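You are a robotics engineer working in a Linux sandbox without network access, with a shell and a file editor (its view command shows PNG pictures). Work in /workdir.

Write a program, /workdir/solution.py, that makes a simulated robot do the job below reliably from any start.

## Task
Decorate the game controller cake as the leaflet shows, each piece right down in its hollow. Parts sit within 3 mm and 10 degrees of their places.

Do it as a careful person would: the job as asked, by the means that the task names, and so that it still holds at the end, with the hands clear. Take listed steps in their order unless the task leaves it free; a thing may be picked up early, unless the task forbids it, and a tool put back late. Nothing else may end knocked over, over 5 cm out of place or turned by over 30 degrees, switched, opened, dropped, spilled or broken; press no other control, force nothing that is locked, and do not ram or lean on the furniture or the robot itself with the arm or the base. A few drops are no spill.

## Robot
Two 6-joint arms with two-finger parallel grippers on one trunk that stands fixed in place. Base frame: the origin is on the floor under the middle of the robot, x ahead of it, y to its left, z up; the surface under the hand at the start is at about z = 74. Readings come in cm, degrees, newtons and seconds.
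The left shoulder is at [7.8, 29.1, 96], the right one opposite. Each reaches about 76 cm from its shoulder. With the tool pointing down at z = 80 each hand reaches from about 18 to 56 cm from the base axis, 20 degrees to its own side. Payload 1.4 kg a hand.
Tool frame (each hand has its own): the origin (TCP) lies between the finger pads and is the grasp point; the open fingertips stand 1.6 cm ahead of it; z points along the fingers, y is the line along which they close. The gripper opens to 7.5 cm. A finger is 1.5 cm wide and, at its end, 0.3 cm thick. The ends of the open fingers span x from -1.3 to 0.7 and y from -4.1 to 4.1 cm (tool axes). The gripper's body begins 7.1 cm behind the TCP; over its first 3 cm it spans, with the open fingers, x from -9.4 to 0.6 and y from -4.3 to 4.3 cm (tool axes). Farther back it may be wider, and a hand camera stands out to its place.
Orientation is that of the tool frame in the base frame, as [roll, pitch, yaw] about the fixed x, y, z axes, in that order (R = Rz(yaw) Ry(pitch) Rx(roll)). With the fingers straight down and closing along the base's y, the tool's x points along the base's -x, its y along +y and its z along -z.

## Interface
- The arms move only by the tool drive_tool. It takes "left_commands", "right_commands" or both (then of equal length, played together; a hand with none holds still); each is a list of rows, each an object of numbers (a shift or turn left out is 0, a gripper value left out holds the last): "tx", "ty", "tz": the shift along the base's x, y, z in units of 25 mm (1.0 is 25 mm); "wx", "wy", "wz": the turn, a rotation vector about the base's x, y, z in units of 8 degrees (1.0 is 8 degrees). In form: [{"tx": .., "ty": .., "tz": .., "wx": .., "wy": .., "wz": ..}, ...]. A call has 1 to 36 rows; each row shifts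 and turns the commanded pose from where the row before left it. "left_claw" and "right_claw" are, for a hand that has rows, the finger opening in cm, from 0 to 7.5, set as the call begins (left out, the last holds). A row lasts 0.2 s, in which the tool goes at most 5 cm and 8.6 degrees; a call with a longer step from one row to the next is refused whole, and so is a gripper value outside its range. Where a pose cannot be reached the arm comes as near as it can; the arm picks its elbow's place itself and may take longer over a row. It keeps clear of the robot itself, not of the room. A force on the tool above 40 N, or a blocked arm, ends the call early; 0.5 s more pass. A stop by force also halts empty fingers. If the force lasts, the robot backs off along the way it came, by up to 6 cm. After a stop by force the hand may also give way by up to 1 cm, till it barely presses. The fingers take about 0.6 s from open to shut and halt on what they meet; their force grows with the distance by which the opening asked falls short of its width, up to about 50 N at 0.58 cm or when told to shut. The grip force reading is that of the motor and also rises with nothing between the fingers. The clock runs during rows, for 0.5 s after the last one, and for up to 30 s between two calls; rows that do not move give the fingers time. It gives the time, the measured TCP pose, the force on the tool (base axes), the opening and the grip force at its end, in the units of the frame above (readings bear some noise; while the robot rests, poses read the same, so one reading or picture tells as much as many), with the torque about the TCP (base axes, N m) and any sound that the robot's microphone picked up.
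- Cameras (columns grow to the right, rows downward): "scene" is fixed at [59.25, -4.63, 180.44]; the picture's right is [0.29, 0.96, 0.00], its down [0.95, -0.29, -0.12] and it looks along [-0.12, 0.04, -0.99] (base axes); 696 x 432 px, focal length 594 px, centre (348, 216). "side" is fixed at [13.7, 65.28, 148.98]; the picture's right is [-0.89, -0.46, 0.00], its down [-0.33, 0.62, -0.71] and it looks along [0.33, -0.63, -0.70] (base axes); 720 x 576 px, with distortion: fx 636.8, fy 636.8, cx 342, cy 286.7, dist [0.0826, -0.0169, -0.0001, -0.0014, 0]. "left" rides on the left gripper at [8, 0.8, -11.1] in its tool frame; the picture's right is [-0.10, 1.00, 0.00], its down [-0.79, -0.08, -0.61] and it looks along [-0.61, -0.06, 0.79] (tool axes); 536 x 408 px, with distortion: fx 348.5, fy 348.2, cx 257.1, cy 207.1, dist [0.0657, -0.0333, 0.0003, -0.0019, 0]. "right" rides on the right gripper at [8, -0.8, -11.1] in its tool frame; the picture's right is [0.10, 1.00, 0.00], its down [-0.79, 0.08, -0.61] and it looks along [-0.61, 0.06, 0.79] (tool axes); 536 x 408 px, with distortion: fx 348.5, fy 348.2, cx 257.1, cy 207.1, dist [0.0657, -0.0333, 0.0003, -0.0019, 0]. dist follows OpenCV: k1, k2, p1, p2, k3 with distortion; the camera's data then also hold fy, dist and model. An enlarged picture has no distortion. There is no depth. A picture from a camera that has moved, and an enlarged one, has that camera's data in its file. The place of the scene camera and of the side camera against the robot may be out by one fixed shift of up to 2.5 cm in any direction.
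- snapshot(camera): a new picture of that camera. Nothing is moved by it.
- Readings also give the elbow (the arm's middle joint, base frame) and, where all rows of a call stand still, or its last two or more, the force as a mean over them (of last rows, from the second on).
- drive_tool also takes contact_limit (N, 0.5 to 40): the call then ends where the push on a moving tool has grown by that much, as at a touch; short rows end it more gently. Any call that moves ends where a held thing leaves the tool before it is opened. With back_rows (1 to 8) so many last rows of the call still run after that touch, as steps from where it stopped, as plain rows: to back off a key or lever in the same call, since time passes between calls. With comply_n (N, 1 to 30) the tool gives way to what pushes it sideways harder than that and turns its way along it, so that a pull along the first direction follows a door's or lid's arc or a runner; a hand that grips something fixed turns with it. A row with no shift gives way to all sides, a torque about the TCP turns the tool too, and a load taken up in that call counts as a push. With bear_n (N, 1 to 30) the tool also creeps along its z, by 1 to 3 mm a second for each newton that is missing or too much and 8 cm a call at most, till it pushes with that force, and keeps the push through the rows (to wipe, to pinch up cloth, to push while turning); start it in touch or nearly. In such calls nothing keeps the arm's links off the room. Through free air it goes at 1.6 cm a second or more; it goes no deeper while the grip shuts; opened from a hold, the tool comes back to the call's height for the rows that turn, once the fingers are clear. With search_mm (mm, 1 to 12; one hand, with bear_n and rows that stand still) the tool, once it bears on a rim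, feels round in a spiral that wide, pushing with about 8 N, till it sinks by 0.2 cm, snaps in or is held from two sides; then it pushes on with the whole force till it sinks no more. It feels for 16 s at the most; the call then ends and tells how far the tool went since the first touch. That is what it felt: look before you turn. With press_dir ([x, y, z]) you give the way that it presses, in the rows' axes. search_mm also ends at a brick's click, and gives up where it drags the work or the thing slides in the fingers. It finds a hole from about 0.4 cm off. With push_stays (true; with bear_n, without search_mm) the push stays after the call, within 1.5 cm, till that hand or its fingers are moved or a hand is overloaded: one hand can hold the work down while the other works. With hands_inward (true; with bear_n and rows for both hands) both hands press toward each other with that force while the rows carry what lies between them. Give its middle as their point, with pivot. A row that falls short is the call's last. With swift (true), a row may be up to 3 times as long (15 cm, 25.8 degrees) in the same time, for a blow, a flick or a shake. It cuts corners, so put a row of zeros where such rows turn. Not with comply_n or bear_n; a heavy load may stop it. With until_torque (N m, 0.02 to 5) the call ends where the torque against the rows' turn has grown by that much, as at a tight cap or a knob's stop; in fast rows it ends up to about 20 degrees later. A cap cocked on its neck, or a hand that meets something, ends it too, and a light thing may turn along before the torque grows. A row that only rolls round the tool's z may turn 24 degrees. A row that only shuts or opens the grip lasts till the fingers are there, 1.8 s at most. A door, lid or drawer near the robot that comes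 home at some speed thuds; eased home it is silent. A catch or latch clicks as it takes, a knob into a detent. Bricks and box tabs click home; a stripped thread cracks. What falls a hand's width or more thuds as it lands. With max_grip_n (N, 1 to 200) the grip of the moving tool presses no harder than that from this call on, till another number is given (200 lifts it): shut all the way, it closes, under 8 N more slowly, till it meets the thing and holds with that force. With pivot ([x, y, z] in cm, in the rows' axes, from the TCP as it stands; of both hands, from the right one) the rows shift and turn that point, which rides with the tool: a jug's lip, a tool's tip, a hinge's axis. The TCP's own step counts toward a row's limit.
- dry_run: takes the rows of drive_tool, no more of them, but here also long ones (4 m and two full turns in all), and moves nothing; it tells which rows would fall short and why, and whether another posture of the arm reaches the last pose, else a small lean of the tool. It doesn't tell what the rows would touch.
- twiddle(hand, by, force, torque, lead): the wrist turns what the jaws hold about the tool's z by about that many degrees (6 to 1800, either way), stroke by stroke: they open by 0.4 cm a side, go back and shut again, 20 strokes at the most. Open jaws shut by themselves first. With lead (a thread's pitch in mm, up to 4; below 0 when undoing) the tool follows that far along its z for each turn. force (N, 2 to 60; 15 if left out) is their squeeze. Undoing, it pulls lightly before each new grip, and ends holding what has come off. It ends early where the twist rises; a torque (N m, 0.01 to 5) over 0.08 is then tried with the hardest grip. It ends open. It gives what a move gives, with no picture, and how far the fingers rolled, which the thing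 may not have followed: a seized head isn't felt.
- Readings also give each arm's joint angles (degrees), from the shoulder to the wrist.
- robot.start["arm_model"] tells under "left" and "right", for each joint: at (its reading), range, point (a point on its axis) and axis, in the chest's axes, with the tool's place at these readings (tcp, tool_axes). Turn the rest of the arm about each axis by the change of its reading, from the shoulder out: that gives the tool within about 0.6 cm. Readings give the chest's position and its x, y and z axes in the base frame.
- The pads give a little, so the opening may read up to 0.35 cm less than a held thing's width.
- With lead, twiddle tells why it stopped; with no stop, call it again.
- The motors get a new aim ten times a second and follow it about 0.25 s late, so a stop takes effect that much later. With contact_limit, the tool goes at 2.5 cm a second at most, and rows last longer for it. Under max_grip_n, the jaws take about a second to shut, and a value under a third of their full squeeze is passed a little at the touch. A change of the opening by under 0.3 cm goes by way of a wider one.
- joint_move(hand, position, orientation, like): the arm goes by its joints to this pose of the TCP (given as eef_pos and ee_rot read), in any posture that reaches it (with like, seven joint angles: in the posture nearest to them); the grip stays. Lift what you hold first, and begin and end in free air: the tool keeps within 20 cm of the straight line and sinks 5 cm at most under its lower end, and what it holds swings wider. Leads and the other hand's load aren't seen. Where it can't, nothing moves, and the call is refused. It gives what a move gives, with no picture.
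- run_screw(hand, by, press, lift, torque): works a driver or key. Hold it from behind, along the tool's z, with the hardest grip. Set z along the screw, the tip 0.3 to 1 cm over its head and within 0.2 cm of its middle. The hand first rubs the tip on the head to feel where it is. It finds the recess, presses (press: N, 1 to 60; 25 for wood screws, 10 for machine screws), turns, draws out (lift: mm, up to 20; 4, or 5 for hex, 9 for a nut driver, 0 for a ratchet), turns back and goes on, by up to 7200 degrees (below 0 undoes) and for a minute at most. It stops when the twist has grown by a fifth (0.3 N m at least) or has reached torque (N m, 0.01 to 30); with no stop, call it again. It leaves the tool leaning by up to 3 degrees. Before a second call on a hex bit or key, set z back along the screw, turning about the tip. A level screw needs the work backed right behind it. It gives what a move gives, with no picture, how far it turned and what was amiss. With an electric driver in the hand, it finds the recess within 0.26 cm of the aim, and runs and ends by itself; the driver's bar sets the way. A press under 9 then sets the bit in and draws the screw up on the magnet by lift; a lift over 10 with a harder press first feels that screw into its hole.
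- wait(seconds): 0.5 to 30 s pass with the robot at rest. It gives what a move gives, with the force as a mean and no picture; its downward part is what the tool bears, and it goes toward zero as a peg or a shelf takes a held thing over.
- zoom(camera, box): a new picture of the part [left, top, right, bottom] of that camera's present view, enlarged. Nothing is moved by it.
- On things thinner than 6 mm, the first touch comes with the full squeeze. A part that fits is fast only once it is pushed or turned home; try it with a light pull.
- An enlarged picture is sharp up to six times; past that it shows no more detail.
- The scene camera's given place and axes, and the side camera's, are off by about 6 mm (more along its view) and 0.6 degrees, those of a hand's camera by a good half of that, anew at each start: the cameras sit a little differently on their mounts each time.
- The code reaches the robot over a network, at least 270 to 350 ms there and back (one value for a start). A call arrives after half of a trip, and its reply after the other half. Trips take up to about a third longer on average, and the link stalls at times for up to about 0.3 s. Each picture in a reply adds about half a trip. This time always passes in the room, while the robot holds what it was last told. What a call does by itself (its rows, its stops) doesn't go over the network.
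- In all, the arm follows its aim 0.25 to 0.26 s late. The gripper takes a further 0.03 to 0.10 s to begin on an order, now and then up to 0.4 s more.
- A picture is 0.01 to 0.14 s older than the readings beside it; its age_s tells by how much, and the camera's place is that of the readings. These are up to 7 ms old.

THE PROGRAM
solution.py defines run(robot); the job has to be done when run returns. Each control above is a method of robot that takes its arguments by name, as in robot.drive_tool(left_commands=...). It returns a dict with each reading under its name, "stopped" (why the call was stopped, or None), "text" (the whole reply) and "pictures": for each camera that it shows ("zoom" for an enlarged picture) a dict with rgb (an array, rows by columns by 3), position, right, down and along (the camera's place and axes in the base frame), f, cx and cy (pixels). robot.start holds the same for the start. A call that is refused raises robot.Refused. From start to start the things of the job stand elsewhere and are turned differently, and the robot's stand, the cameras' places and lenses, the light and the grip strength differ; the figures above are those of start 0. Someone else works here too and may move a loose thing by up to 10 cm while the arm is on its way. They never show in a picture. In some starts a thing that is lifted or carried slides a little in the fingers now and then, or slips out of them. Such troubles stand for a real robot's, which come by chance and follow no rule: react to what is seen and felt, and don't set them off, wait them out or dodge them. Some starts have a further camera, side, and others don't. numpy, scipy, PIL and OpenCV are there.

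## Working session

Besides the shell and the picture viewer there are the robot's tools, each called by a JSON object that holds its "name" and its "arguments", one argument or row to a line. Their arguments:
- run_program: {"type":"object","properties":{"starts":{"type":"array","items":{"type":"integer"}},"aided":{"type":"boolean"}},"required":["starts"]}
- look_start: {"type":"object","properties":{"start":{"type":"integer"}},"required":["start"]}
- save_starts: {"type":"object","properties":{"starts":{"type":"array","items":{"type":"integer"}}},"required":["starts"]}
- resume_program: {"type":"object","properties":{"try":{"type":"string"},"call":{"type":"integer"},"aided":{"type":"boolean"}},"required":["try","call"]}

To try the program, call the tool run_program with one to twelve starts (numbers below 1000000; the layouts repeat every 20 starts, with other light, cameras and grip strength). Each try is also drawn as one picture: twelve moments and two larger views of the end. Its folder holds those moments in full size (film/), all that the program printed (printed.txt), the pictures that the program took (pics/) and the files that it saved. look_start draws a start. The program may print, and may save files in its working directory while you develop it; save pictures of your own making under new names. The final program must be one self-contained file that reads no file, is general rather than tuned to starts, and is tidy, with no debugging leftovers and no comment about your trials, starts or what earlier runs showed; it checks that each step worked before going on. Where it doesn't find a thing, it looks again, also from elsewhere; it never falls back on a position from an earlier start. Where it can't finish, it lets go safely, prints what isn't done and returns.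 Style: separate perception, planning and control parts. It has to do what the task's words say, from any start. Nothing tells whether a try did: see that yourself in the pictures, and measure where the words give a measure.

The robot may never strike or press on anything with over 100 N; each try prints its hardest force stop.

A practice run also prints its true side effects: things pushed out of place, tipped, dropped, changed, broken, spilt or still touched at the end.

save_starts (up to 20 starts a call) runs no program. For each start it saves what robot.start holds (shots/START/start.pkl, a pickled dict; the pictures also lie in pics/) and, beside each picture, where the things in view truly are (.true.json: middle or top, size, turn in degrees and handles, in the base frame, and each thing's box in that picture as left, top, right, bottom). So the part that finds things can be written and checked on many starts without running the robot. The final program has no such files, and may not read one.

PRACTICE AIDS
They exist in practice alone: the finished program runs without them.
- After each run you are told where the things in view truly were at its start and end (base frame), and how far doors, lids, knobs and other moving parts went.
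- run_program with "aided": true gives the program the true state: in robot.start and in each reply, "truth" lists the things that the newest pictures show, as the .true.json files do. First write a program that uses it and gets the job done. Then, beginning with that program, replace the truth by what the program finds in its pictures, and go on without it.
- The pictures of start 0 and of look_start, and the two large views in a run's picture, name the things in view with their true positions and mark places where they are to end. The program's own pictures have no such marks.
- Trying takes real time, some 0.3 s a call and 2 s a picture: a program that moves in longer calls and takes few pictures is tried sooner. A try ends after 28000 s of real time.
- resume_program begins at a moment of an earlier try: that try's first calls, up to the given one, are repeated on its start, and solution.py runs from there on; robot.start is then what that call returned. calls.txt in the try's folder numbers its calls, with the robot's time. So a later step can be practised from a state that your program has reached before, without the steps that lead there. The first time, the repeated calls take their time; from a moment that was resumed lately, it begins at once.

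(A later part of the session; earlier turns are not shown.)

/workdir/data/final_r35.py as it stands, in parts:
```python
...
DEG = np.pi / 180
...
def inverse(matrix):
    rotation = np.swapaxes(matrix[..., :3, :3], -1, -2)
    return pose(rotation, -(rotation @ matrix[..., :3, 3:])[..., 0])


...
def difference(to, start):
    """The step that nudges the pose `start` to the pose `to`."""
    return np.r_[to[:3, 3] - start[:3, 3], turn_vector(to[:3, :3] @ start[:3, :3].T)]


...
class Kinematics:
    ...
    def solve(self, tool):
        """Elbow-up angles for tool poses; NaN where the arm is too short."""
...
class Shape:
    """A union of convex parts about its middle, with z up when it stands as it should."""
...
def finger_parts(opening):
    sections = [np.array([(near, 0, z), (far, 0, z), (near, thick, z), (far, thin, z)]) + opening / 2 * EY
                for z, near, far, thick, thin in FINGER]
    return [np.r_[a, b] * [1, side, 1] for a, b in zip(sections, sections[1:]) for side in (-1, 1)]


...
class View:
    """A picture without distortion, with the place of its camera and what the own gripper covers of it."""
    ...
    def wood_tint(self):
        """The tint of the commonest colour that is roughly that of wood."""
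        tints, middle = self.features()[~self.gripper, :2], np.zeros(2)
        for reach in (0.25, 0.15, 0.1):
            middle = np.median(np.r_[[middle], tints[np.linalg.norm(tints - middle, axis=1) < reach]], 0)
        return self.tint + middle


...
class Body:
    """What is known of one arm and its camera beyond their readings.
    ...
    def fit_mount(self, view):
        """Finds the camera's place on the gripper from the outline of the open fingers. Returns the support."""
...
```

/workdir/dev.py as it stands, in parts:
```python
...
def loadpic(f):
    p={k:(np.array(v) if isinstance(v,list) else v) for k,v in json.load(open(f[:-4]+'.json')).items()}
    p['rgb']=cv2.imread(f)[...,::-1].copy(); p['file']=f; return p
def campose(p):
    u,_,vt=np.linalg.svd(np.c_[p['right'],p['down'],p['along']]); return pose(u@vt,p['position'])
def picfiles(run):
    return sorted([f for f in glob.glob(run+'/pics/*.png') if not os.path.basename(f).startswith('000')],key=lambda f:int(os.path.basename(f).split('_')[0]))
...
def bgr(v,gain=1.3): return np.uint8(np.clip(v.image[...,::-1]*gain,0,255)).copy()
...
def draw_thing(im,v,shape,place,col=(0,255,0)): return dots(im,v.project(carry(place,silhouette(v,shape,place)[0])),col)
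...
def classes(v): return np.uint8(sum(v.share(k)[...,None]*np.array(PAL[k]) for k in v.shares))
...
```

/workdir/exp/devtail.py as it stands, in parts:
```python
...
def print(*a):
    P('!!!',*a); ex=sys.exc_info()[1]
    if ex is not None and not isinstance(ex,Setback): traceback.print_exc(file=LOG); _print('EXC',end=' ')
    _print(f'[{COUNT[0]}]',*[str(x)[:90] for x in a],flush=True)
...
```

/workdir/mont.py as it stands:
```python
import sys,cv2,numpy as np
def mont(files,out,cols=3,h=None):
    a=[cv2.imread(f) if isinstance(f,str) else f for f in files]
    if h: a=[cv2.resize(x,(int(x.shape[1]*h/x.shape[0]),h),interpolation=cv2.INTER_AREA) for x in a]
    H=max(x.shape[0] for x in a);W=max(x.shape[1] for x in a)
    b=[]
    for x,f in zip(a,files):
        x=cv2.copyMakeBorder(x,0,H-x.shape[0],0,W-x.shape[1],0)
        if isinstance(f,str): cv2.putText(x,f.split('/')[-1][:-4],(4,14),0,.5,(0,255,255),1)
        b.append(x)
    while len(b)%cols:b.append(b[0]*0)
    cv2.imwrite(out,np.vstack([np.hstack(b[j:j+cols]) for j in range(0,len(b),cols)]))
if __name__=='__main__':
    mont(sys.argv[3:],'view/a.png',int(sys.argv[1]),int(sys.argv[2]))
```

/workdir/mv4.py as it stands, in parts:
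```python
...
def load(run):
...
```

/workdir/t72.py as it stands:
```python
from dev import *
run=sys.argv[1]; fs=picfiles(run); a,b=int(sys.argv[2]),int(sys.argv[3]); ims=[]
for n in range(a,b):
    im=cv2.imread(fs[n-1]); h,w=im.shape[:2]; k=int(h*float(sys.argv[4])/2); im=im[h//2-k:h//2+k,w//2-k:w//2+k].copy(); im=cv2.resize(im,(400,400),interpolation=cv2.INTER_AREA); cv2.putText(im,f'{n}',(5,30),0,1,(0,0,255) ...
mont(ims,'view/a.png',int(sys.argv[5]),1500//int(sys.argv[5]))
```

{"name": "run_program", "arguments": {
  "starts": [127,128,132,134,137,138,123]
}}

```text
start 127: the program ran to its end; ended at 1016 s after 557 calls; force stops 0; side effects: none; picture: runs/036_start127/film.png
truly, at the start (base frame, cm): controller cake middle [52.8, 1.2, 77.0], turned -91.0 degrees; pink sugar button middle [49.5, -22.5, 75.9], turned 71.0 degrees; green sugar button middle [36.5, -1.0, 75.0], turned 53.0 degrees; yellow sugar button middle [63.7, -29.3, 75.0], turned -142.0 degrees; orange sugar button middle [56.1, -39.2, 75.0], turned 67.0 degrees; sugar cross middle [43.5, 38.2, 75.9], turned -98.0 degrees; sugar bar middle [38.0, 2.7, 74.9], turned -180.0 degrees; chocolate thumb stick middle [51.5, 31.5, 77.4], turned -60.0 degrees; sugar bar middle [59.0, 22.9, 75.9], turned 34.0 degrees; chocolate thumb stick middle [64.5, 29.7, 76.4], turned -139.0 degrees; red sugar button middle [46.5, -30.5, 75.9], turned 90.0 degrees; stick board middle [52.9, 30.3, 75.4], turned -86.0 degrees; button board middle [51.5, -26.5, 74.5], turned -90.0 degrees
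truly, at the end (base frame, cm): controller cake middle [52.8, 1.2, 77.0], turned -91.0 degrees; pink sugar button middle [57.7, -7.7, 80.3], turned 90.0 degrees; green sugar button middle [55.0, -10.1, 80.3], turned 36.0 degrees; yellow sugar button middle [52.5, -7.7, 80.4], turned -113.0 degrees; orange sugar button middle [55.2, -5.1, 80.3], turned 99.0 degrees; sugar cross middle [55.4, 9.9, 80.3], turned -91.0 degrees; sugar bar middle [56.4, 3.1, 80.3], turned -90.0 degrees; chocolate thumb stick middle [50.4, 5.2, 80.4], turned -88.0 degrees; sugar bar middle [56.3, -0.8, 80.3], turned 90.0 degrees; chocolate thumb stick middle [50.4, -2.8, 80.4], turned -172.0 degrees; red sugar button middle [46.5, -30.5, 75.9], turned 90.0 degrees; button board middle [51.5, -26.5, 74.5], turned -90.0 degrees; stick board middle [52.9, 30.3, 75.4], turned -86.0 degrees
All pieces are in place.

start 128: the program ran to its end; ended at 960 s after 517 calls; force stops 0; side effects: none; picture: runs/036_start128/film.png
truly, at the start (base frame, cm): controller cake middle [51.7, 7.0, 77.0], turned -91.0 degrees; pink sugar button middle [38.1, -20.9, 75.0], turned 111.0 degrees; green sugar button middle [36.6, -5.9, 75.0], turned 109.0 degrees; yellow sugar button middle [59.7, -29.8, 75.9], turned -172.0 degrees; orange sugar button middle [62.5, -20.2, 75.0], turned -3.0 degrees; sugar cross middle [47.2, 46.3, 74.9], turned 31.0 degrees; sugar bar middle [36.9, 5.6, 74.9], turned 32.0 degrees; chocolate thumb stick middle [36.6, 26.3, 76.4], turned -146.0 degrees; sugar bar middle [59.6, 37.2, 75.9], turned -105.0 degrees; chocolate thumb stick middle [52.3, 37.0, 77.4], turned -37.0 degrees; stick board middle [51.5, 34.5, 75.4], turned -90.0 degrees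; red sugar button middle [46.5, -25.5, 75.9], turned 90.0 degrees; button board middle [51.5, -21.5, 74.5], turned -90.0 degrees
truly, at the end (base frame, cm): controller cake middle [51.7, 7.0, 77.0], turned -91.0 degrees; pink sugar button middle [56.5, -1.9, 80.3], turned 124.0 degrees; green sugar button middle [54.0, -4.4, 80.3], turned 93.0 degrees; yellow sugar button middle [51.6, -1.8, 80.4], turned -170.0 degrees; orange sugar button middle [54.0, 0.6, 80.3], turned 27.0 degrees; sugar cross middle [54.2, 15.8, 80.3], turned 89.0 degrees; sugar bar middle [55.3, 9.1, 80.3], turned 89.0 degrees; chocolate thumb stick middle [49.4, 11.0, 80.4], turned -153.0 degrees; sugar bar middle [55.4, 5.0, 80.3], turned -92.0 degrees; chocolate thumb stick middle [49.4, 3.0, 80.4], turned -70.0 degrees; red sugar button middle [46.5, -25.5, 75.9], turned 90.0 degrees; stick board middle [51.5, 34.5, 75.4], turned -90.0 degrees; button board middle [51.5, -21.5, 74.5], turned -90.0 degrees
All pieces are in place.

start 132: the program ran to its end; ended at 1002 s after 555 calls; force stops 0; side effects: none; picture: runs/036_start132/film.png
truly, at the start (base frame, cm): controller cake middle [52.4, -7.5, 77.0], turned -93.0 degrees; pink sugar button middle [56.2, -48.1, 75.0], turned -55.0 degrees; green sugar button middle [58.6, -42.8, 75.9], turned 10.0 degrees; yellow sugar button middle [61.2, -46.6, 75.0], turned -136.0 degrees; orange sugar button middle [53.0, -30.9, 75.9], turned -169.0 degrees; sugar cross middle [48.9, 31.9, 74.9], turned -87.0 degrees; sugar bar middle [36.5, -16.2, 74.9], turned -59.0 degrees; chocolate thumb stick middle [48.0, 15.7, 77.4], turned 139.0 degrees; sugar bar middle [41.1, 20.3, 75.4], turned 148.0 degrees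; chocolate thumb stick middle [36.8, 10.8, 76.4], turned 175.0 degrees; red sugar button middle [46.5, -40.5, 75.9], turned 90.0 degrees; stick board middle [51.5, 19.5, 75.4], turned -90.0 degrees; folded blue t-shirt middle [49.2, 67.1, 77.1], turned -89.0 degrees; folded navy t-shirt middle [49.5, 67.5, 75.0], turned -91.0 degrees; button board middle [51.5, -36.5, 74.5], turned -90.0 degrees
truly, at the end (base frame, cm): controller cake middle [52.4, -7.5, 77.0], turned -93.0 degrees; pink sugar button middle [56.8, -16.6, 80.3], turned -20.0 degrees; green sugar button middle [54.2, -18.9, 80.3], turned 39.0 degrees; yellow sugar button middle [51.8, -16.3, 80.4], turned -86.0 degrees; orange sugar button middle [54.4, -13.9, 80.3], turned -161.0 degrees; sugar cross middle [55.4, 1.1, 80.3], turned -3.0 degrees; sugar bar middle [56.1, -5.7, 80.3], turned -93.0 degrees; chocolate thumb stick middle [50.3, -3.4, 80.4], turned 118.0 degrees; sugar bar middle [55.9, -9.7, 80.3], turned 89.0 degrees; chocolate thumb stick middle [49.8, -11.3, 80.4], turned 145.0 degrees; red sugar button middle [46.5, -40.5, 75.9], turned 90.0 degrees; button board middle [51.5, -36.5, 74.5], turned -90.0 degrees; stick board middle [51.5, 19.5, 75.4], turned -90.0 degrees
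All pieces are in place.

start 134: the program ran to its end; ended at 7839 s after 4091 calls; force stops 0; side effects: none; picture: runs/036_start134/film.png
truly, at the start (base frame, cm): controller cake middle [51.9, 0.9, 77.0], turned -87.0 degrees; pink sugar button middle [62.1, -34.9, 75.0], turned 32.0 degrees; green sugar button middle [53.8, -18.4, 75.9], turned 11.0 degrees; yellow sugar button middle [54.7, -32.6, 75.9], turned -156.0 degrees; orange sugar button middle [43.3, -26.9, 75.9], turned -163.0 degrees; sugar cross middle [61.4, 31.3, 75.8], turned 154.0 degrees; sugar bar middle [49.8, 41.2, 74.9], turned 109.0 degrees; chocolate thumb stick middle [56.3, 41.0, 76.4], turned 69.0 degrees; sugar bar middle [35.6, 22.2, 74.9], turned 27.0 degrees; chocolate thumb stick middle [36.4, 16.4, 76.4], turned -70.0 degrees; stick board middle [51.5, 29.5, 75.4], turned -90.0 degrees; red sugar button middle [46.5, -30.5, 75.9], turned 90.0 degrees; button board middle [51.5, -26.5, 74.5], turned -90.0 degrees
truly, at the end (base frame, cm): controller cake middle [51.9, 0.9, 77.0], turned -87.0 degrees; pink sugar button middle [62.1, -34.9, 75.0], turned 32.0 degrees; green sugar button middle [53.8, -18.4, 75.9], turned 11.0 degrees; yellow sugar button middle [54.7, -32.6, 75.9], turned -156.0 degrees; orange sugar button middle [43.3, -26.9, 75.9], turned -163.0 degrees; sugar cross middle [53.9, 9.8, 80.3], turned -177.0 degrees; sugar bar middle [55.4, 3.0, 80.3], turned 94.0 degrees; chocolate thumb stick middle [56.3, 41.0, 76.4], turned 69.0 degrees; sugar bar middle [55.6, -0.9, 80.3], turned 94.0 degrees; chocolate thumb stick middle [36.4, 16.4, 76.4], turned -70.0 degrees; red sugar button middle [46.5, -30.5, 75.9], turned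 90.0 degrees; stick board middle [51.5, 29.5, 75.4], turned -90.0 degrees; button board middle [51.5, -26.5, 74.5], turned -90.0 degrees
 the green button
green button: the fingers are held up beside the green button
green button: the fingers missed the green button
green button: the fingers missed the green button
green button: the fingers missed the green button
green button: the fingers missed the green button
green button: the fingers are held up beside the green button
green button: the fingers missed the green button
green button: the fingers are held up beside the green button
green button: the fingers missed the green button
green button: the fingers missed the green button
green button: the fingers missed the green button
green button: the fingers missed the green button
green button: the fingers are held up beside the green button
orange button: the fingers missed the orange button
orange button: the fingers missed the orange button
orange button: the fingers missed the orange button
orange button: the fingers missed the orange button
orange button: the fingers missed the orange button
orange button: the fingers missed the orange button
orange button: the fingers missed the orange button
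orange button: the fingers missed the orange button
orange button: the fingers missed the orange button
orange button: the fingers missed the orange button
orange button: the fingers missed the orange button
orange button: the fingers missed the orange button
orange button: the fingers missed the orange button
orange button: the fingers missed the orange button
orange button: the fingers missed the orange button
orange button: the fingers missed the orange button
yellow button: the fingers missed the yellow button
yellow button: the fingers missed the yellow button
yellow button: the fingers missed the yellow button
yellow button: the fingers missed the yellow button
yellow button: the fingers missed the yellow button
yellow button: the fingers are held up beside the yellow button
yellow button: the fingers missed the yellow button
yellow button: the fingers missed the yellow button
yellow button: the fingers missed the yellow button
yellow button: the fingers missed the yellow button
yellow button: the fingers missed the yellow button
yellow button: the fingers are held up beside the yellow button
yellow button: the fingers missed the yellow button
yellow button: the fingers missed the yellow button
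yellow button: the fingers missed the yellow button
yellow button: the fingers are held up beside the yellow button
Not in place: orange button, pink button, green button, yellow button, stick, stick

start 137: the program ran to its end; ended at 1044 s after 558 calls; force stops 0; side effects: none; picture: runs/036_start137/film.png
truly, at the start (base frame, cm): controller cake middle [51.5, 6.5, 77.0], turned -90.0 degrees; pink sugar button middle [38.6, -15.8, 75.0], turned 159.0 degrees; green sugar button middle [64.7, -3.3, 75.0], turned -143.0 degrees; yellow sugar button middle [37.7, 1.0, 75.0], turned 128.0 degrees; orange sugar button middle [56.5, -35.4, 75.0], turned 104.0 degrees; sugar cross middle [43.2, 35.5, 75.9], turned 6.0 degrees; sugar bar middle [38.2, 23.4, 74.9], turned 55.0 degrees; chocolate thumb stick middle [53.8, 35.4, 77.4], turned 173.0 degrees; sugar bar middle [62.5, 37.3, 74.6], turned -120.0 degrees; chocolate thumb stick middle [51.1, 45.6, 76.4], turned 59.0 degrees; red sugar button middle [48.8, -25.1, 75.9], turned 91.0 degrees; stick board middle [51.3, 34.9, 75.4], turned -95.0 degrees; button board middle [53.7, -21.0, 74.5], turned -89.0 degrees
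truly, at the end (base frame, cm): controller cake middle [51.5, 6.5, 77.0], turned -90.0 degrees; pink sugar button middle [56.3, -2.3, 80.3], turned 169.0 degrees; green sugar button middle [53.8, -4.8, 80.3], turned 177.0 degrees; yellow sugar button middle [51.4, -2.4, 80.4], turned 114.0 degrees; orange sugar button middle [53.9, 0.1, 80.3], turned 135.0 degrees; sugar cross middle [53.8, 15.3, 80.3], turned -1.0 degrees; sugar bar middle [55.0, 4.5, 80.3], turned 90.0 degrees; chocolate thumb stick middle [49.0, 2.5, 80.4], turned -82.0 degrees; sugar bar middle [55.0, 8.6, 80.3], turned -91.0 degrees; chocolate thumb stick middle [49.1, 10.5, 80.4], turned 17.0 degrees; red sugar button middle [48.8, -25.1, 75.9], turned 91.0 degrees; stick board middle [51.3, 34.9, 75.4], turned -95.0 degrees; button board middle [53.7, -21.0, 74.5], turned -89.0 degrees
All pieces are in place.

start 138: the program ran to its end; ended at 879 s after 491 calls; force stops 0; side effects: none; picture: runs/036_start138/film.png
truly, at the start (base frame, cm): controller cake middle [52.4, 1.8, 77.0], turned -88.0 degrees; pink sugar button middle [58.5, -25.9, 75.9], turned -157.0 degrees; green sugar button middle [59.5, -19.6, 75.9], turned -130.0 degrees; yellow sugar button middle [37.8, 1.6, 75.0], turned 50.0 degrees; orange sugar button middle [53.3, -29.4, 75.9], turned -128.0 degrees; sugar cross middle [37.0, 33.1, 74.9], turned 91.0 degrees; sugar bar middle [56.2, 22.2, 75.9], turned -140.0 degrees; chocolate thumb stick middle [35.6, 10.7, 76.4], turned -139.0 degrees; sugar bar middle [37.6, 23.3, 74.9], turned -110.0 degrees; chocolate thumb stick middle [62.4, 29.3, 76.4], turned -2.0 degrees; red sugar button middle [46.5, -30.5, 75.9], turned 90.0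 degrees; button board middle [51.5, -26.5, 74.5], turned -90.0 degrees; stick board middle [51.3, 29.6, 75.4], turned -88.0 degrees; folded blue t-shirt middle [49.2, 77.1, 77.1], turned -89.0 degrees; folded navy t-shirt middle [49.5, 77.5, 75.0], turned -91.0 degrees
truly, at the end (base frame, cm): controller cake middle [52.4, 1.8, 77.0], turned -88.0 degrees; pink sugar button middle [57.7, -6.9, 80.3], turned -142.0 degrees; green sugar button middle [55.3, -9.5, 80.3], turned -124.0 degrees; yellow sugar button middle [52.6, -7.0, 80.4], turned 42.0 degrees; orange sugar button middle [55.1, -4.3, 80.3], turned -106.0 degrees; sugar cross middle [54.5, 10.7, 80.3], turned 92.0 degrees; sugar bar middle [56.2, -0.1, 80.3], turned -88.0 degrees; chocolate thumb stick middle [50.2, -2.4, 80.4], turned -148.0 degrees; sugar bar middle [55.9, 4.0, 80.3], turned -87.0 degrees; chocolate thumb stick middle [49.9, 5.7, 80.4], turned -19.0 degrees; red sugar button middle [46.5, -30.5, 75.9], turned 90.0 degrees; stick board middle [51.3, 29.6, 75.4], turned -88.0 degrees; button board middle [51.5, -26.5, 74.5], turned -90.0 degrees
All pieces are in place.

start 123: the program ran to its end; ended at 1012 s after 548 calls; force stops 0; side effects: none; picture: runs/036_start123/film.png
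truly, at the start (base frame, cm): controller cake middle [46.6, 4.4, 77.0], turned -178.0 degrees; pink sugar button middle [52.2, -11.6, 75.9], turned 118.0 degrees; green sugar button middle [38.0, -10.5, 75.0], turned -31.0 degrees; yellow sugar button middle [55.4, -26.8, 75.0], turned 63.0 degrees; orange sugar button middle [60.1, -26.4, 75.0], turned -31.0 degrees; sugar cross middle [53.4, 53.0, 74.9], turned -43.0 degrees; sugar bar middle [44.7, 49.4, 74.9], turned -8.0 degrees; chocolate thumb stick middle [36.1, 30.5, 76.4], turned 93.0 degrees; sugar bar middle [36.4, 19.6, 74.9], turned 62.0 degrees; chocolate thumb stick middle [62.3, 21.7, 76.4], turned 30.0 degrees; stick board middle [51.5, 34.6, 75.4], turned -88.0 degrees; red sugar button middle [46.5, -20.5, 75.9], turned 90.0 degrees; button board middle [51.5, -16.5, 74.5], turned -90.0 degrees
truly, at the end (base frame, cm): controller cake middle [46.6, 4.4, 77.0], turned -178.0 degrees; pink sugar button middle [37.9, -0.9, 80.3], turned -127.0 degrees; green sugar button middle [35.4, 1.5, 80.3], turned 26.0 degrees; yellow sugar button middle [37.8, 4.2, 80.4], turned 106.0 degrees; orange sugar button middle [40.5, 1.8, 80.3], turned 69.0 degrees; sugar cross middle [55.5, 2.3, 80.3], turned -89.0 degrees; sugar bar middle [44.7, 0.8, 80.3], turned 1.0 degrees; chocolate thumb stick middle [42.4, 6.7, 80.4], turned 67.0 degrees; sugar bar middle [48.7, 0.8, 80.3], turned 4.0 degrees; chocolate thumb stick middle [50.4, 6.9, 80.4], turned 58.0 degrees; red sugar button middle [46.5, -20.5, 75.9], turned 90.0 degrees; stick board middle [51.5, 34.6, 75.4], turned -88.0 degrees; button board middle [51.5, -16.5, 74.5], turned -90.0 degrees
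All pieces are in place.
```

```bash
cd /workdir && mkdir -p data/r036_134/pics && cp runs/036_start134/{calls.txt,printed.txt} data/r036_134/ && ls runs/036_start134/pics | wc -l && (cd runs/036_start134/pics; ls | sort -n | head -400 | xargs cp -t /workdir/data/r036_134/pics) ; uniq -c runs/036_start134/printed.txt | head -20; python t72.py runs/036_start134 80 112 1 8
```

```text
1900
      1 bar: the bar doesn't seem to sit right
     16 pink button: the fingers missed the pink button
     16 green button: the fingers missed the green button
     16 orange button: the fingers missed the orange button
     16 yellow button: the fingers missed the yellow button
     16 pink button: the fingers missed the pink button
      9 green button: the fingers missed the green button
      1 green button: the fingers are held up beside the green button
      6 green button: the fingers missed the green button
     16 orange button: the fingers missed the orange button
     16 yellow button: the fingers missed the yellow button
     16 pink button: the fingers missed the pink button
      3 green button: the fingers missed the green button
      1 green button: the fingers are held up beside the green button
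      4 green button: the fingers missed the green button
      1 green button: the fingers are held up beside the green button
      1 green button: the fingers missed the green button
      1 green button: the fingers are held up beside the green button
      4 green button: the fingers missed the green button
      1 green button: the fingers are held up beside the green button
```

View /workdir/view/a.png

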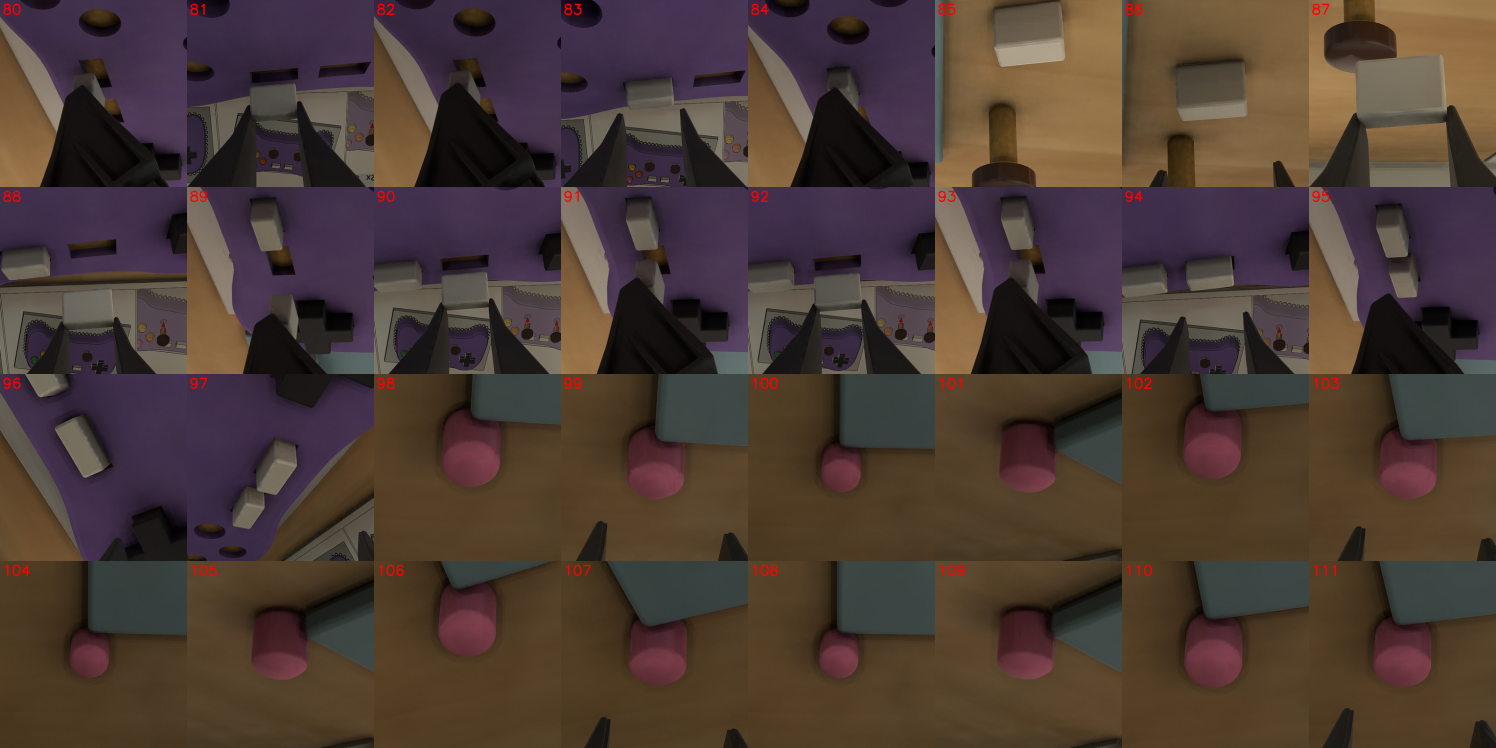

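```bash
cd /workdir && cat src/d_calibration.py
```

```text
# =====================================================================================================================
# Perception, second part: where the cake is, and where the hands and their cameras truly are.
# =====================================================================================================================


def camera_pose(picture):
    left, _, right = np.linalg.svd(np.c_[picture["right"], picture["down"], picture["along"]])
    return pose(left @ right, picture["position"])


def read_pose(readings, side):
    rotation = Rotation.from_euler("xyz", readings[side + "_ee_rot"], degrees=True)
    return pose(rotation.as_matrix(), readings[side + "_eef_pos"])


class Body:
    """What is known of one arm and its camera beyond their readings.

    A posture is the six angles as read, followed by the side (-1 to 1) to which each joint's slack is taken up.
    The errors are six joint offsets, the slack of swing and roll, the sag of the three pitch joints, a shift of the
    arm's base, and a shift and turn of the tool.
    """

    SPREAD = np.r_[[2.5 * DEG] * 6, [0.1 * DEG] * 2, [0.4 * DEG] * 3, [0.3] * 3, [0.1] * 3, [0.3 * DEG] * 3]
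    USUAL = np.r_[[0] * 6, 0.17 * DEG, 0.13 * DEG, [0] * 12]

    def __init__(self, side, start):
        self.kinematics = Kinematics(start["arm_model"][side], np.array(start["chest position"]))
        self.given_mount = inverse(read_pose(start, side)) @ camera_pose(start["pictures"][side])
        self.mount, self.tint, self.errors = self.given_mount, WOOD_TINT, self.USUAL

    @staticmethod
    def offsets(angles, errors):
        levers = np.sin(np.cumsum(angles[..., 1:4], -1))
        sag = errors[8:11] * (np.cumsum(levers[..., ::-1], -1)[..., ::-1] - [1.8, 1.4, 0.5])
        return errors[:6] + np.concatenate([0 * sag[..., :1], sag, 0 * sag[..., :2]], -1)

    def slack(self, errors=None):
        errors = self.errors if errors is None else errors
        return np.r_[errors[6], 0, 0, 0, 0, errors[7]]

    def tool(self, posture, errors=None):
        """The tool's true pose at a posture, or at bare angles."""
        errors = self.errors if errors is None else errors
        angles = posture[..., :6] + self.offsets(posture[..., :6], errors)
        if posture.shape[-1] > 6:
            angles = angles - posture[..., 6:] * self.slack(errors)
        return shifted(self.kinematics.forward(angles), errors[11:14]) @ pose(turn(errors[17:]), errors[14:17])

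    def angles(self, tool):
        """The angles at which the tool truly has this pose."""
        errors = self.errors
        angles = self.kinematics.solve(shifted(tool @ inverse(pose(turn(errors[17:]), errors[14:17])), -errors[11:14]))
        return angles - self.offsets(angles - self.offsets(angles - errors[:6], errors), errors)

    def fit_mount(self, view):
        """Finds the camera's place on the gripper from the outline of the open fingers. Returns the support."""
        fingers = Thing("fingers", Shape(finger_parts(view.opening)[:4]), ("black brown white",) * 4)
        hidden = view.mask([carry(view.tool, part) for part in gripper_parts(view.opening)[4:-1]], 0.6)
        firm = firmness(0.5, 0.3 * DEG)
        starts = [shifted(view.tool, view.pose[:3, 1:3] @ way) for way in itertools.product((-0.5, 0, 0.5), repeat=2)]
        fit = max((fit_thing(fingers, start, [Sight(view, hidden)], firm, 0.4, view.tool) for start in starts),
                  key=lambda fit: fit.support)
        if fit.support > 0.5:
            self.mount = inverse(fit.place) @ view.pose
        return fit.support


def find_cake(view, level, hidden):
    """Searches a whole view for the cake, whose top is at about this level. Returns its fit and information."""
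    cell, corner = 0.4, np.array([10, -70])
    plan = corner + cell * np.stack(np.meshgrid(np.arange(200), np.arange(350)), -1)
    pixels = view.project(np.dstack([plan, np.full(plan.shape[:2], level)]))
    icing = np.float32((sampled(icing_share(view), pixels) - 0.4) * view.shows(pixels, hidden))
    matches = []
    for rotation in yaws(60):
        top = np.zeros((101, 101), np.uint8)
        fill(top, (CAKE_TOP @ rotation.T)[:, :2] / cell + 50)
        pattern = np.float32(1.5 * top - 0.5 * cv2.dilate(top, disc(4)))
        for hollow in HOLLOWS:
            fill(pattern, (hollow.rim_points() @ rotation.T)[:, :2] / cell + 50, -4)
        scores = cv2.filter2D(icing, -1, pattern, borderType=cv2.BORDER_CONSTANT)
        matches.append((scores.max(), pose(rotation, np.r_[plan.reshape(-1, 2)[scores.argmax()], level])))
    matches.sort(key=lambda match: -match[0])
    starts = [shifted(place, way * (place[:3, 3] - view.pose[:3, 3]))
              for _, place in matches[:4] for way in (-0.06, 0, 0.06)]
    return max((fit_cake(view, start, hidden, firmness(3, 4 * DEG), 2) for start in starts),
               key=lambda found: found[0].support ** 2 * found[0].seen)


def sightings(views, cake):
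    """The views that show the cake well, each with its fit and the information of that. Its rough pose may be given."""
    for view in views:
        view.update()
        fit, information = (find_cake(view, TABLE_LEVEL + CAKE_HEIGHT, view.covered) if cake is None else
                            fit_cake(view, cake, view.covered, firmness(1, 1.5 * DEG), 2))
        if fit.support > 0.55 and fit.seen > 60:
            yield view, fit, information


def shows_cake_again(view, before):
    """Whether a view shows the cake where an earlier fit from the same place had it."""
    after, _ = fit_cake(view, before.place, view.covered, firmness(0.5, 1 * DEG), 1.2)
    old, new = (view.project(carry(fit.place, [(*hollow.place, 0) for hollow in HOLLOWS])) for fit in (before, after))
    shift = np.linalg.norm(new - old, axis=1).max() / view.scale(before.place[:3, 3])
    return after.support > 0.6 * before.support and shift < 0.6


def calibrate(bodies, seen_cakes, cake):
    """Adjusts the errors of the arms, and the cake's level pose, to all sightings of the cake. Returns that pose.

    Each is given as a view, the cake's pose in its camera's frame, and the information matrix of that in outer axes.
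    """
    floor = np.linalg.inv(firmness(0.07, 0.12 * DEG))
    groups = []
    for body in bodies:
        own = [sighting for sighting in seen_cakes if sighting[0].body is body]
        spreads = [np.linalg.inv(information + firmness(5, 10 * DEG)) + floor for _, _, information in own]
        groups.append((np.array([view.posture for view, _, _ in own]), np.array([seen for _, seen, _ in own]),
                       np.array([np.linalg.inv(np.linalg.cholesky(spread)) for spread in spreads])))

    def unpack(values):
        errors = Body.USUAL + values[4:].reshape(len(bodies), -1) * Body.SPREAD
        return pose(about(2, np.arctan2(cake[1, 0], cake[0, 0]) + values[3] * DEG), cake[:3, 3] + values[:3]), errors

    def residuals(values):
        place, errors = unpack(values)
        rows = [values[4:], values[:4] / 50]
        for body, own_errors, (postures, seen, whitening) in zip(bodies, errors, groups):
            if len(postures):
                places = body.tool(postures, own_errors) @ body.mount @ seen
                misses = np.c_[places[:, :3, 3] - place[:3, 3], turn_vector(places[:, :3, :3] @ place[:3, :3].T)]
                rows.append((whitening @ misses[..., None]).ravel())
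        return np.concatenate(rows)

    values = least_squares(residuals, np.zeros(4 + len(bodies) * len(Body.SPREAD)), loss="soft_l1", f_scale=2).x
    place, errors = unpack(values)
    for body, own_errors in zip(bodies, errors):
        body.errors = own_errors
    return place
```

{"name": "save_starts", "arguments": {
  "starts": [134]
}}

```text
shots/134: start.pkl, pics/000_scene.true.json, pics/000_right.true.json, pics/000_left.true.json, pics/000_side.true.json
```

```bash
cd /workdir && cat > t75.py <<'E'
from dev import *
st=pickle.load(open('shots/134/start.pkl','rb')); fs=picfiles('data/r036_134')
B={h:Body(h,st) for h in('left','right')}
def view(n,h,op=7.5):
    p=loadpic(fs[n-1]); b=B[h]; q=b.kinematics.solve(campose(p)@inverse(b.given_mount)); return View(p,b,np.r_[q,np.zeros(6)],op,[])
if __name__=='__main__':
  ims=[]
  for h,n in(('left',1),('right',7)):
    b=B[h]; v0=view(n,h); b.tint=v0.wood_tint(); v=view(n+1,h); im=bgr(v); sh=Shape(finger_parts(7.5)[:4]); draw_thing(im,v,sh,v.tool,(0,0,255))
    s=b.fit_mount(v); d=difference(b.mount,b.given_mount); print(h,b.tint,s,b.given_mount[:3,3],d[:3],d[3:]/DEG)
    v=view(n+1,h); ims+=[bgr(v0),draw_thing(im,v,sh,v.tool),classes(v)]
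  v=view(99,'right',3.3); ims.append(draw_thing(bgr(v),v,Shape(finger_parts(3.3)[:4]),v.tool))
  mont(ims,'view/a.png',3,400)
E
python t75.py; grep -n "" data/r036_134/calls.txt | sed -n 250,275p | cut -d: -f2 | tr '\n' ';'
```

```text
left [ 0.25 -0.43] 0.7238643601724104 [  8.02   0.82 -10.98] [ 0.29  0.3  -0.27] [ 0.1  -0.03 -0.09]
right [ 0.25 -0.44] 0.4081381095593956 [  8.07  -0.76 -11.1 ] [0. 0. 0.] [0. 0. 0.]
250 462.8 s drive_tool;251 464.9 s drive_tool;252 466.7 s drive_tool;253 467.0 s zoom;254 467.5 s zoom;255 469.6 s drive_tool;256 471.4 s drive_tool;257 473.2 s drive_tool;258 473.6 s zoom;259 474.1 s zoom;260 477.4 s drive_tool;261 478.5 s drive_tool;262 480.4 s drive_tool;263 482.9 s drive_tool;264 483.1 s zoom;265 483.7 s zoom;266 486.1 s drive_tool;267 487.6 s drive_tool;268 489.5 s drive_tool;269 489.8 s dry_run;270 495.2 s drive_tool;271 495.5 s zoom;272 498.6 s drive_tool;273 498.9 s zoom;274 501.3 s drive_tool;275 503.1 s drive_tool;
```

View /workdir/view/a.png

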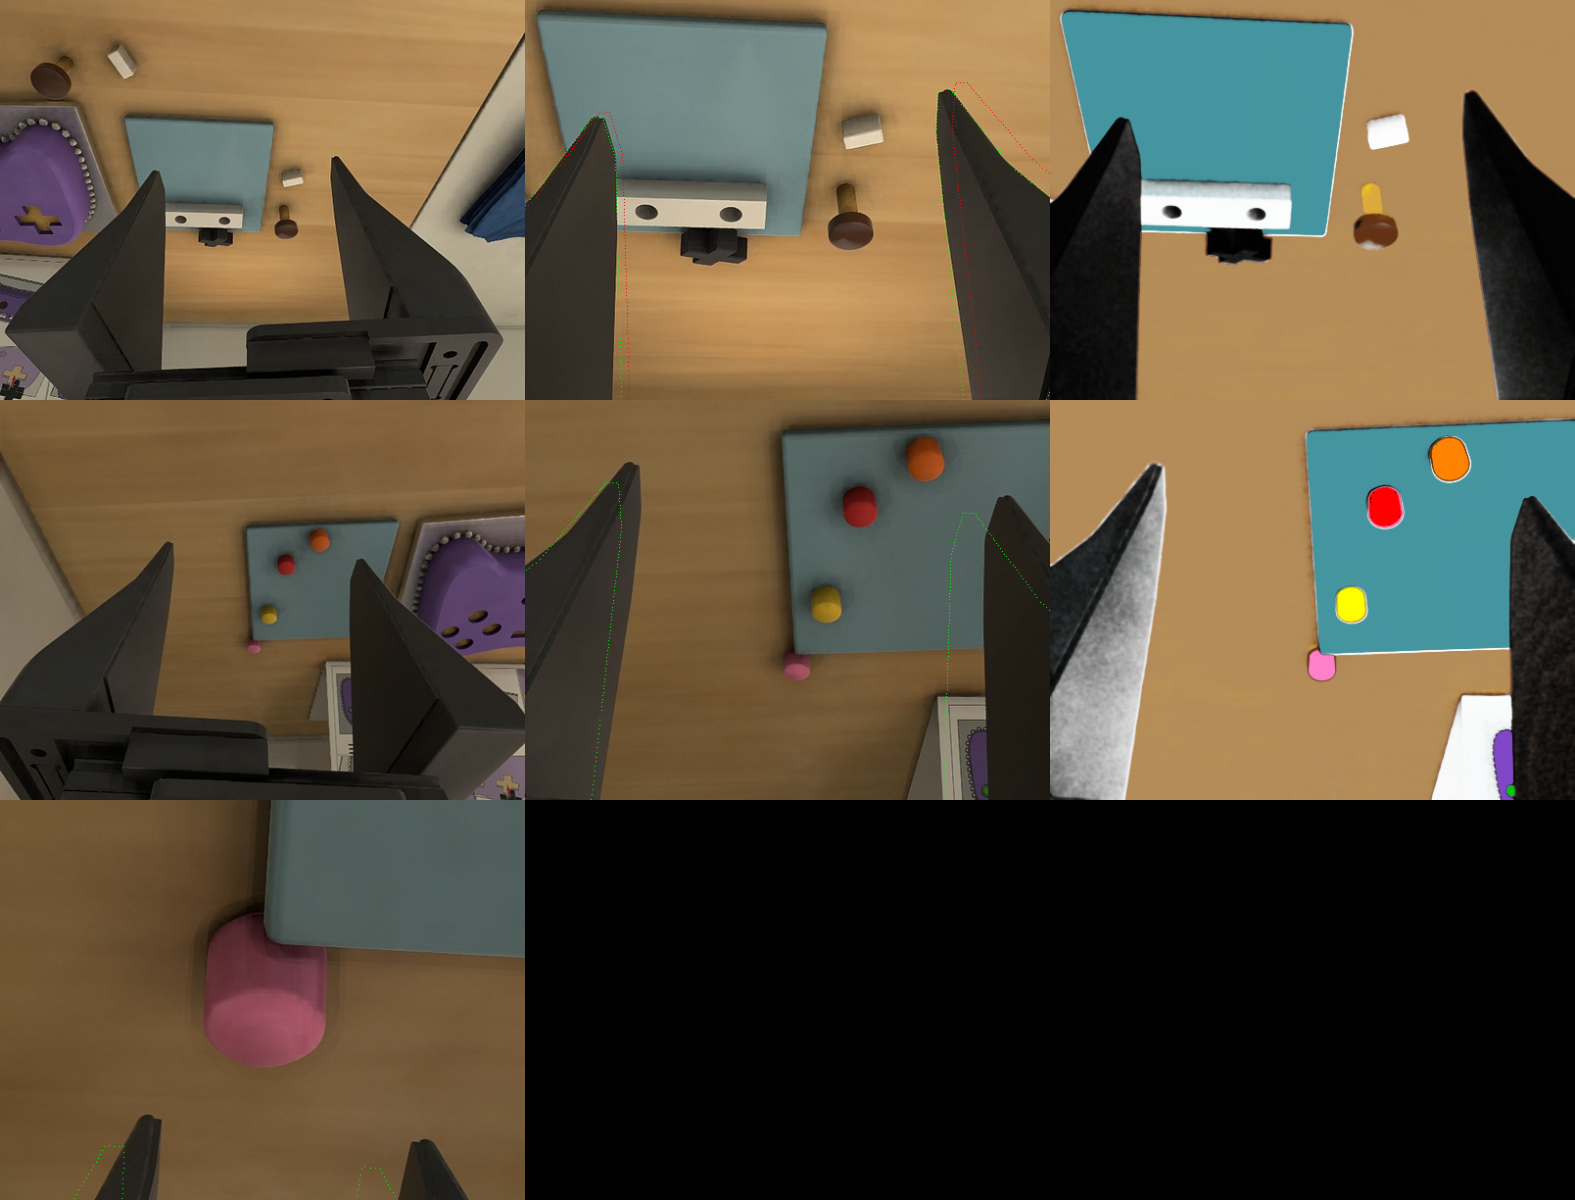

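```bash
cd /workdir && sed -n '/^def silhouette/,/^def refit/p' src/c_vision.py | head -150; cat > t76.py <<'E'
from t75 import *
import t75
b=B['right']; b.tint=view(7,'right').wood_tint()
for n in(8,10,12,14,16):
    b.mount=b.given_mount; v=view(n,'right'); t=time.process_time(); s=b.fit_mount(v); print(n,v.focal,s,difference(b.mount,b.given_mount),time.process_time()-t)
E
python t76.py
```

```text
def silhouette(view, shape, place):
    """Points of the shape on its outline in the view, their normals in the picture, and the part of each."""
    polygons = []
    for part in shape.parts:
        pixels = view.project(carry(place, part))
        corners = hull(pixels)
        polygons.append((part[corners], pixels[corners]))
    found = []
    for index, (corners, pixels) in enumerate(polygons):
        points, normals = along_border(corners, pixels, 3)
        keep = np.ones(len(points), bool)
        for _, other in polygons[:index] + polygons[index + 1:]:
            outward = unit((np.roll(other, -1, 0) - other)[:, ::-1] * [1, -1])
            keep &= (view.project(carry(place, points)) @ outward.T - np.sum(other * outward, 1)).max(1) > 1
        found.append((points[keep], normals[keep], np.full(keep.sum(), index)))
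    return [np.concatenate(column) for column in zip(*found)]


@dataclass
class Sight:
    """A view of a thing: what is hidden in it, how far its camera may be off, and the level that it is sunk to."""

    view: View
    hidden: np.ndarray
    doubt: float = 0.001
    depth_doubt: float = 0.0
    floor: float = -np.inf

    def firmness(self, point):
        along = self.depth_doubt * unit(point - self.view.pose[:3, 3])
        return np.linalg.inv(self.doubt ** 2 * np.eye(3) + np.outer(along, along))


def outline_edges(sight, thing, place, reach):
    """Edges near the thing's outline with its colour inside and, unless the background shares it, another outside."""
    view, hidden = sight.view, sight.hidden
    points, normals, parts = silhouette(view, thing.shape, place)
    pixels = view.project(carry(place, points))
    keep = view.shows(pixels, hidden) & view.shows(pixels + 3 * normals, hidden)
    keep &= carry(place, points)[:, 2] > sight.floor
    if not keep.any():
        return Edges(view, points[keep], pixels[keep], normals[keep], np.zeros(0))
    points, normals, parts, pixels = points[keep], normals[keep], parts[keep], pixels[keep]
    offsets = np.arange(-int(reach) - 6, int(reach) + 7.0)
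    grid = pixels[:, None] + offsets[:, None] * normals[:, None]
    colour = sampled(view.image, grid)
    strength = np.linalg.norm(ndimage.gaussian_filter1d(colour, 1.2, 1, order=1), axis=2)
    beyond = pixels[:, None] + view.scale(place[:3, 3]) * np.array([0.6, 0.9, 1.2])[:, None] * normals[:, None]
    shares = [view.share(names) + 0.6 * view.share(SHEEN.get(names, "")) for names in thing.colours]
    own, behind = (np.array([sampled(share, at) for share in shares])[parts, np.arange(len(parts))]
                   for at in (grid, beyond))
    own, behind = ndimage.uniform_filter1d(own, 3, 1), np.median(behind, 1, keepdims=True)
    contrast = strength / (strength + 0.02 * colour.mean(-1) + 0.3)
    score = contrast * (0.15 + np.roll(own, 3, 1)) * (1.1 - np.roll(own, -4, 1) * (1 - 0.55 * behind))
    score *= view.shows(grid, hidden) * (np.abs(offsets) <= reach) * (1 - 0.4 * (offsets / reach) ** 2)
    offset, best = best_peaks(strength, score, offsets)
    return Edges(view, points, pixels + offset[:, None] * normals, normals, np.clip((best - 0.08) / 0.3, 0, 1))


@dataclass
class Fit:
    place: np.ndarray
    support: float  # the part of the visible outline that lies on edges
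    seen: int  # points of the outline that are visible
    drifts: np.ndarray = None  # for each sight, how far from the place it shows the thing
    supports: list = None  # for each sight


def fit_thing(thing, start, sights, firm, reach=0.4, prior=None, drifts=None):
    """Moves a thing from `start` till its outline lies on the edges in all the sights."""
    place, drifts = start, np.zeros((len(sights), 3)) if drifts is None else drifts
    scales = [sight.view.scale(start[:3, 3]) for sight in sights]
    for part in (1, 1, 0.5, 0.25, 0.12, 0):
        reaches = [max(3.0, part * reach * scale) for scale in scales]
        edges = [outline_edges(sight, thing, shifted(place, drift), pixels)
                 for sight, drift, pixels in zip(sights, drifts, reaches)]
        place, drifts = settle(place, edges, max(reaches) / 2.5, start if prior is None else prior, firm, drifts,
                               [sight.firmness(start[:3, 3]) for sight in sights])
    supports = [edge.support(shifted(place, drift)) for edge, drift in zip(edges, drifts)]
    seen = sum(map(len, supports))
    support = sum(map(np.sum, supports)) / (seen + 5)
    return Fit(place, support, seen, drifts, [row.sum() / (len(row) + 5) for row in supports])


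def rim_edges(view, cake, hidden, reach):
    """Edges near the visible rims of the hollows at which the blue rises to that of the icing."""
    borders = [along_border(rim, view.project(carry(cake, rim)), 2.5) for rim in map(Hollow.rim_points, HOLLOWS)]
    points, normals = (np.concatenate(column) for column in zip(*borders))
    pixels = view.project(carry(cake, points))
    keep = np.all([view.shows(pixels + offset * normals, hidden) for offset in (-3, 0, 3)], 0)
    points, pixels, normals = points[keep], pixels[keep], normals[keep]
    if not keep.any():
        return Edges(view, points, pixels, normals, np.zeros(0))
    offsets = np.arange(-int(reach) - 5, int(reach) + 6.0)
    grid = pixels[:, None] + offsets[:, None] * normals[:, None]
    blue = sampled(view.image, grid)[..., 2]
    rise = ndimage.gaussian_filter1d(blue, 1.0, 1, order=1)
    icing = np.percentile(blue[:, -3], 70)
    bright = np.clip(4 * np.roll(blue, -4, 1) / icing - 2.4, 0, 1) * np.roll(sampled(view.share("purple"), grid), -4, 1)
    score = np.maximum(rise, 0) / (np.abs(rise) + 0.02 * icing) * bright
    score *= view.shows(grid, hidden) * (np.abs(offsets) <= reach) * (1 - 0.3 * (offsets / reach) ** 2)
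    offset, best = best_peaks(rise, score, offsets)
    return Edges(view, points, pixels + offset[:, None] * normals, normals, np.clip((best - 0.2) / 0.3, 0, 1))


def cake_edges(view, cake, hidden, seated, reach):
    """Edges near the rims and, more sparsely, near the seated pieces, each given with its sight and its seat."""
    rims = rim_edges(view, cake, hidden, reach)
    rows = [(rims.points, rims.pixels, rims.normals, rims.found)]
    for piece, sight, seat in seated:
        edges = outline_edges(sight, piece, cake @ seat, reach)
        rows.append([column[::4] for column in (carry(seat, edges.points), edges.pixels, edges.normals, edges.found)])
    return Edges(view, *map(np.concatenate, zip(*rows)))


def icing_share(view):
    """How likely each pixel is to show the cake's lit top."""
    blue, purple = blurred(view.image[..., 2], 0.7), view.share("purple")
    if (purple > 0.5).sum() < 50:
        return 0 * purple
    return purple * np.clip(4 * blue / np.percentile(blue[purple > 0.5], 70) - 2.4, 0, 1)


def fit_cake(view, start, hidden, firm, reach, seated=()):
    """Fits the cake, which is expected within `reach` cm of `start`, by its rims and any pieces that sit in it.

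    Returns the fit and the information matrix that the edges give it.
    """
    edges = cake_edges(view, start, hidden, seated, 2.5)
    if len(edges.points) < 12:
        return Fit(start, 0.0, 0), np.zeros((6, 6))
    points = carry(start, edges.points)
    scale = view.scale(points.mean(0))
    cake = slid(view, start, best_shift(-icing_share(view), view.project(points), edges.normals, reach * scale))
    for part in (1, 1, 0.6, 0.35, 0.2, 0):
        pixels = max(2.5, part * min(reach / 2, 0.8) * scale)
        edges = cake_edges(view, cake, hidden, seated, pixels)
        cake, _ = settle(cake, [edges], pixels / 2.5, start, firm, np.zeros((1, 3)), [1e6 * np.eye(3)])
    support, slopes = edges.support(cake, 1.2), edges.slopes(cake)
    return Fit(cake, support.sum() / (len(support) + 5), len(support)), slopes.T @ (slopes * support[:, None]) / 3
8 692.7 0.4081381095593956 [0. 0. 0. 0. 0. 0.] 0.282674106
10 692.7 0.5440345546489384 [ 0.43 -0.1  -1.77  0.   -0.   -0.  ] 0.28154985499999996
12 354.8 0.4291494667369453 [0. 0. 0. 0. 0. 0.] 0.25115591000000004/workdir/.all.py:385: RuntimeWarning: invalid value encountered in cast
  cv2.fillPoly(canvas, [np.int32(np.clip(corners, -5e3, 5e3) * 8)], value, shift=3)
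Traceback (most recent call last):
  File "/workdir/t76.py", line 5, in <module>
    b.mount=b.given_mount; v=view(n,'right'); t=time.process_time(); s=b.fit_mount(v); print(n,v.focal,s,difference(b.mount,b.given_mount),time.process_time()-t)
                             ~~~~^^^^^^^^^^^
  File "/workdir/t75.py", line 5, in view
    p=loadpic(fs[n-1]); b=B[h]; q=b.kinematics.solve(campose(p)@inverse(b.given_mount)); return View(p,b,np.r_[q,np.zeros(6)],op,[])
                                                                                                ~~~~^^^^^^^^^^^^^^^^^^^^^^^^^^^^^^^^
  File "/workdir/.all.py", line 401, in __init__
    self.update()
    ~~~~~~~~~~~^^
  File "/workdir/.all.py", line 407, in update
    self.gripper = self.mask([carry(self.tool, part) for part in gripper_parts(self.opening)[:-1]], 0.06)
                   ~~~~~~~~~^^^^^^^^^^^^^^^^^^^^^^^^^^^^^^^^^^^^^^^^^^^^^^^^^^^^^^^^^^^^^^^^^^^^^^^^^^^^^
  File "/workdir/.all.py", line 445, in mask
    width = int(2 * margin * self.scale(part.mean(0)))
ValueError: cannot convert float NaN to integer
```

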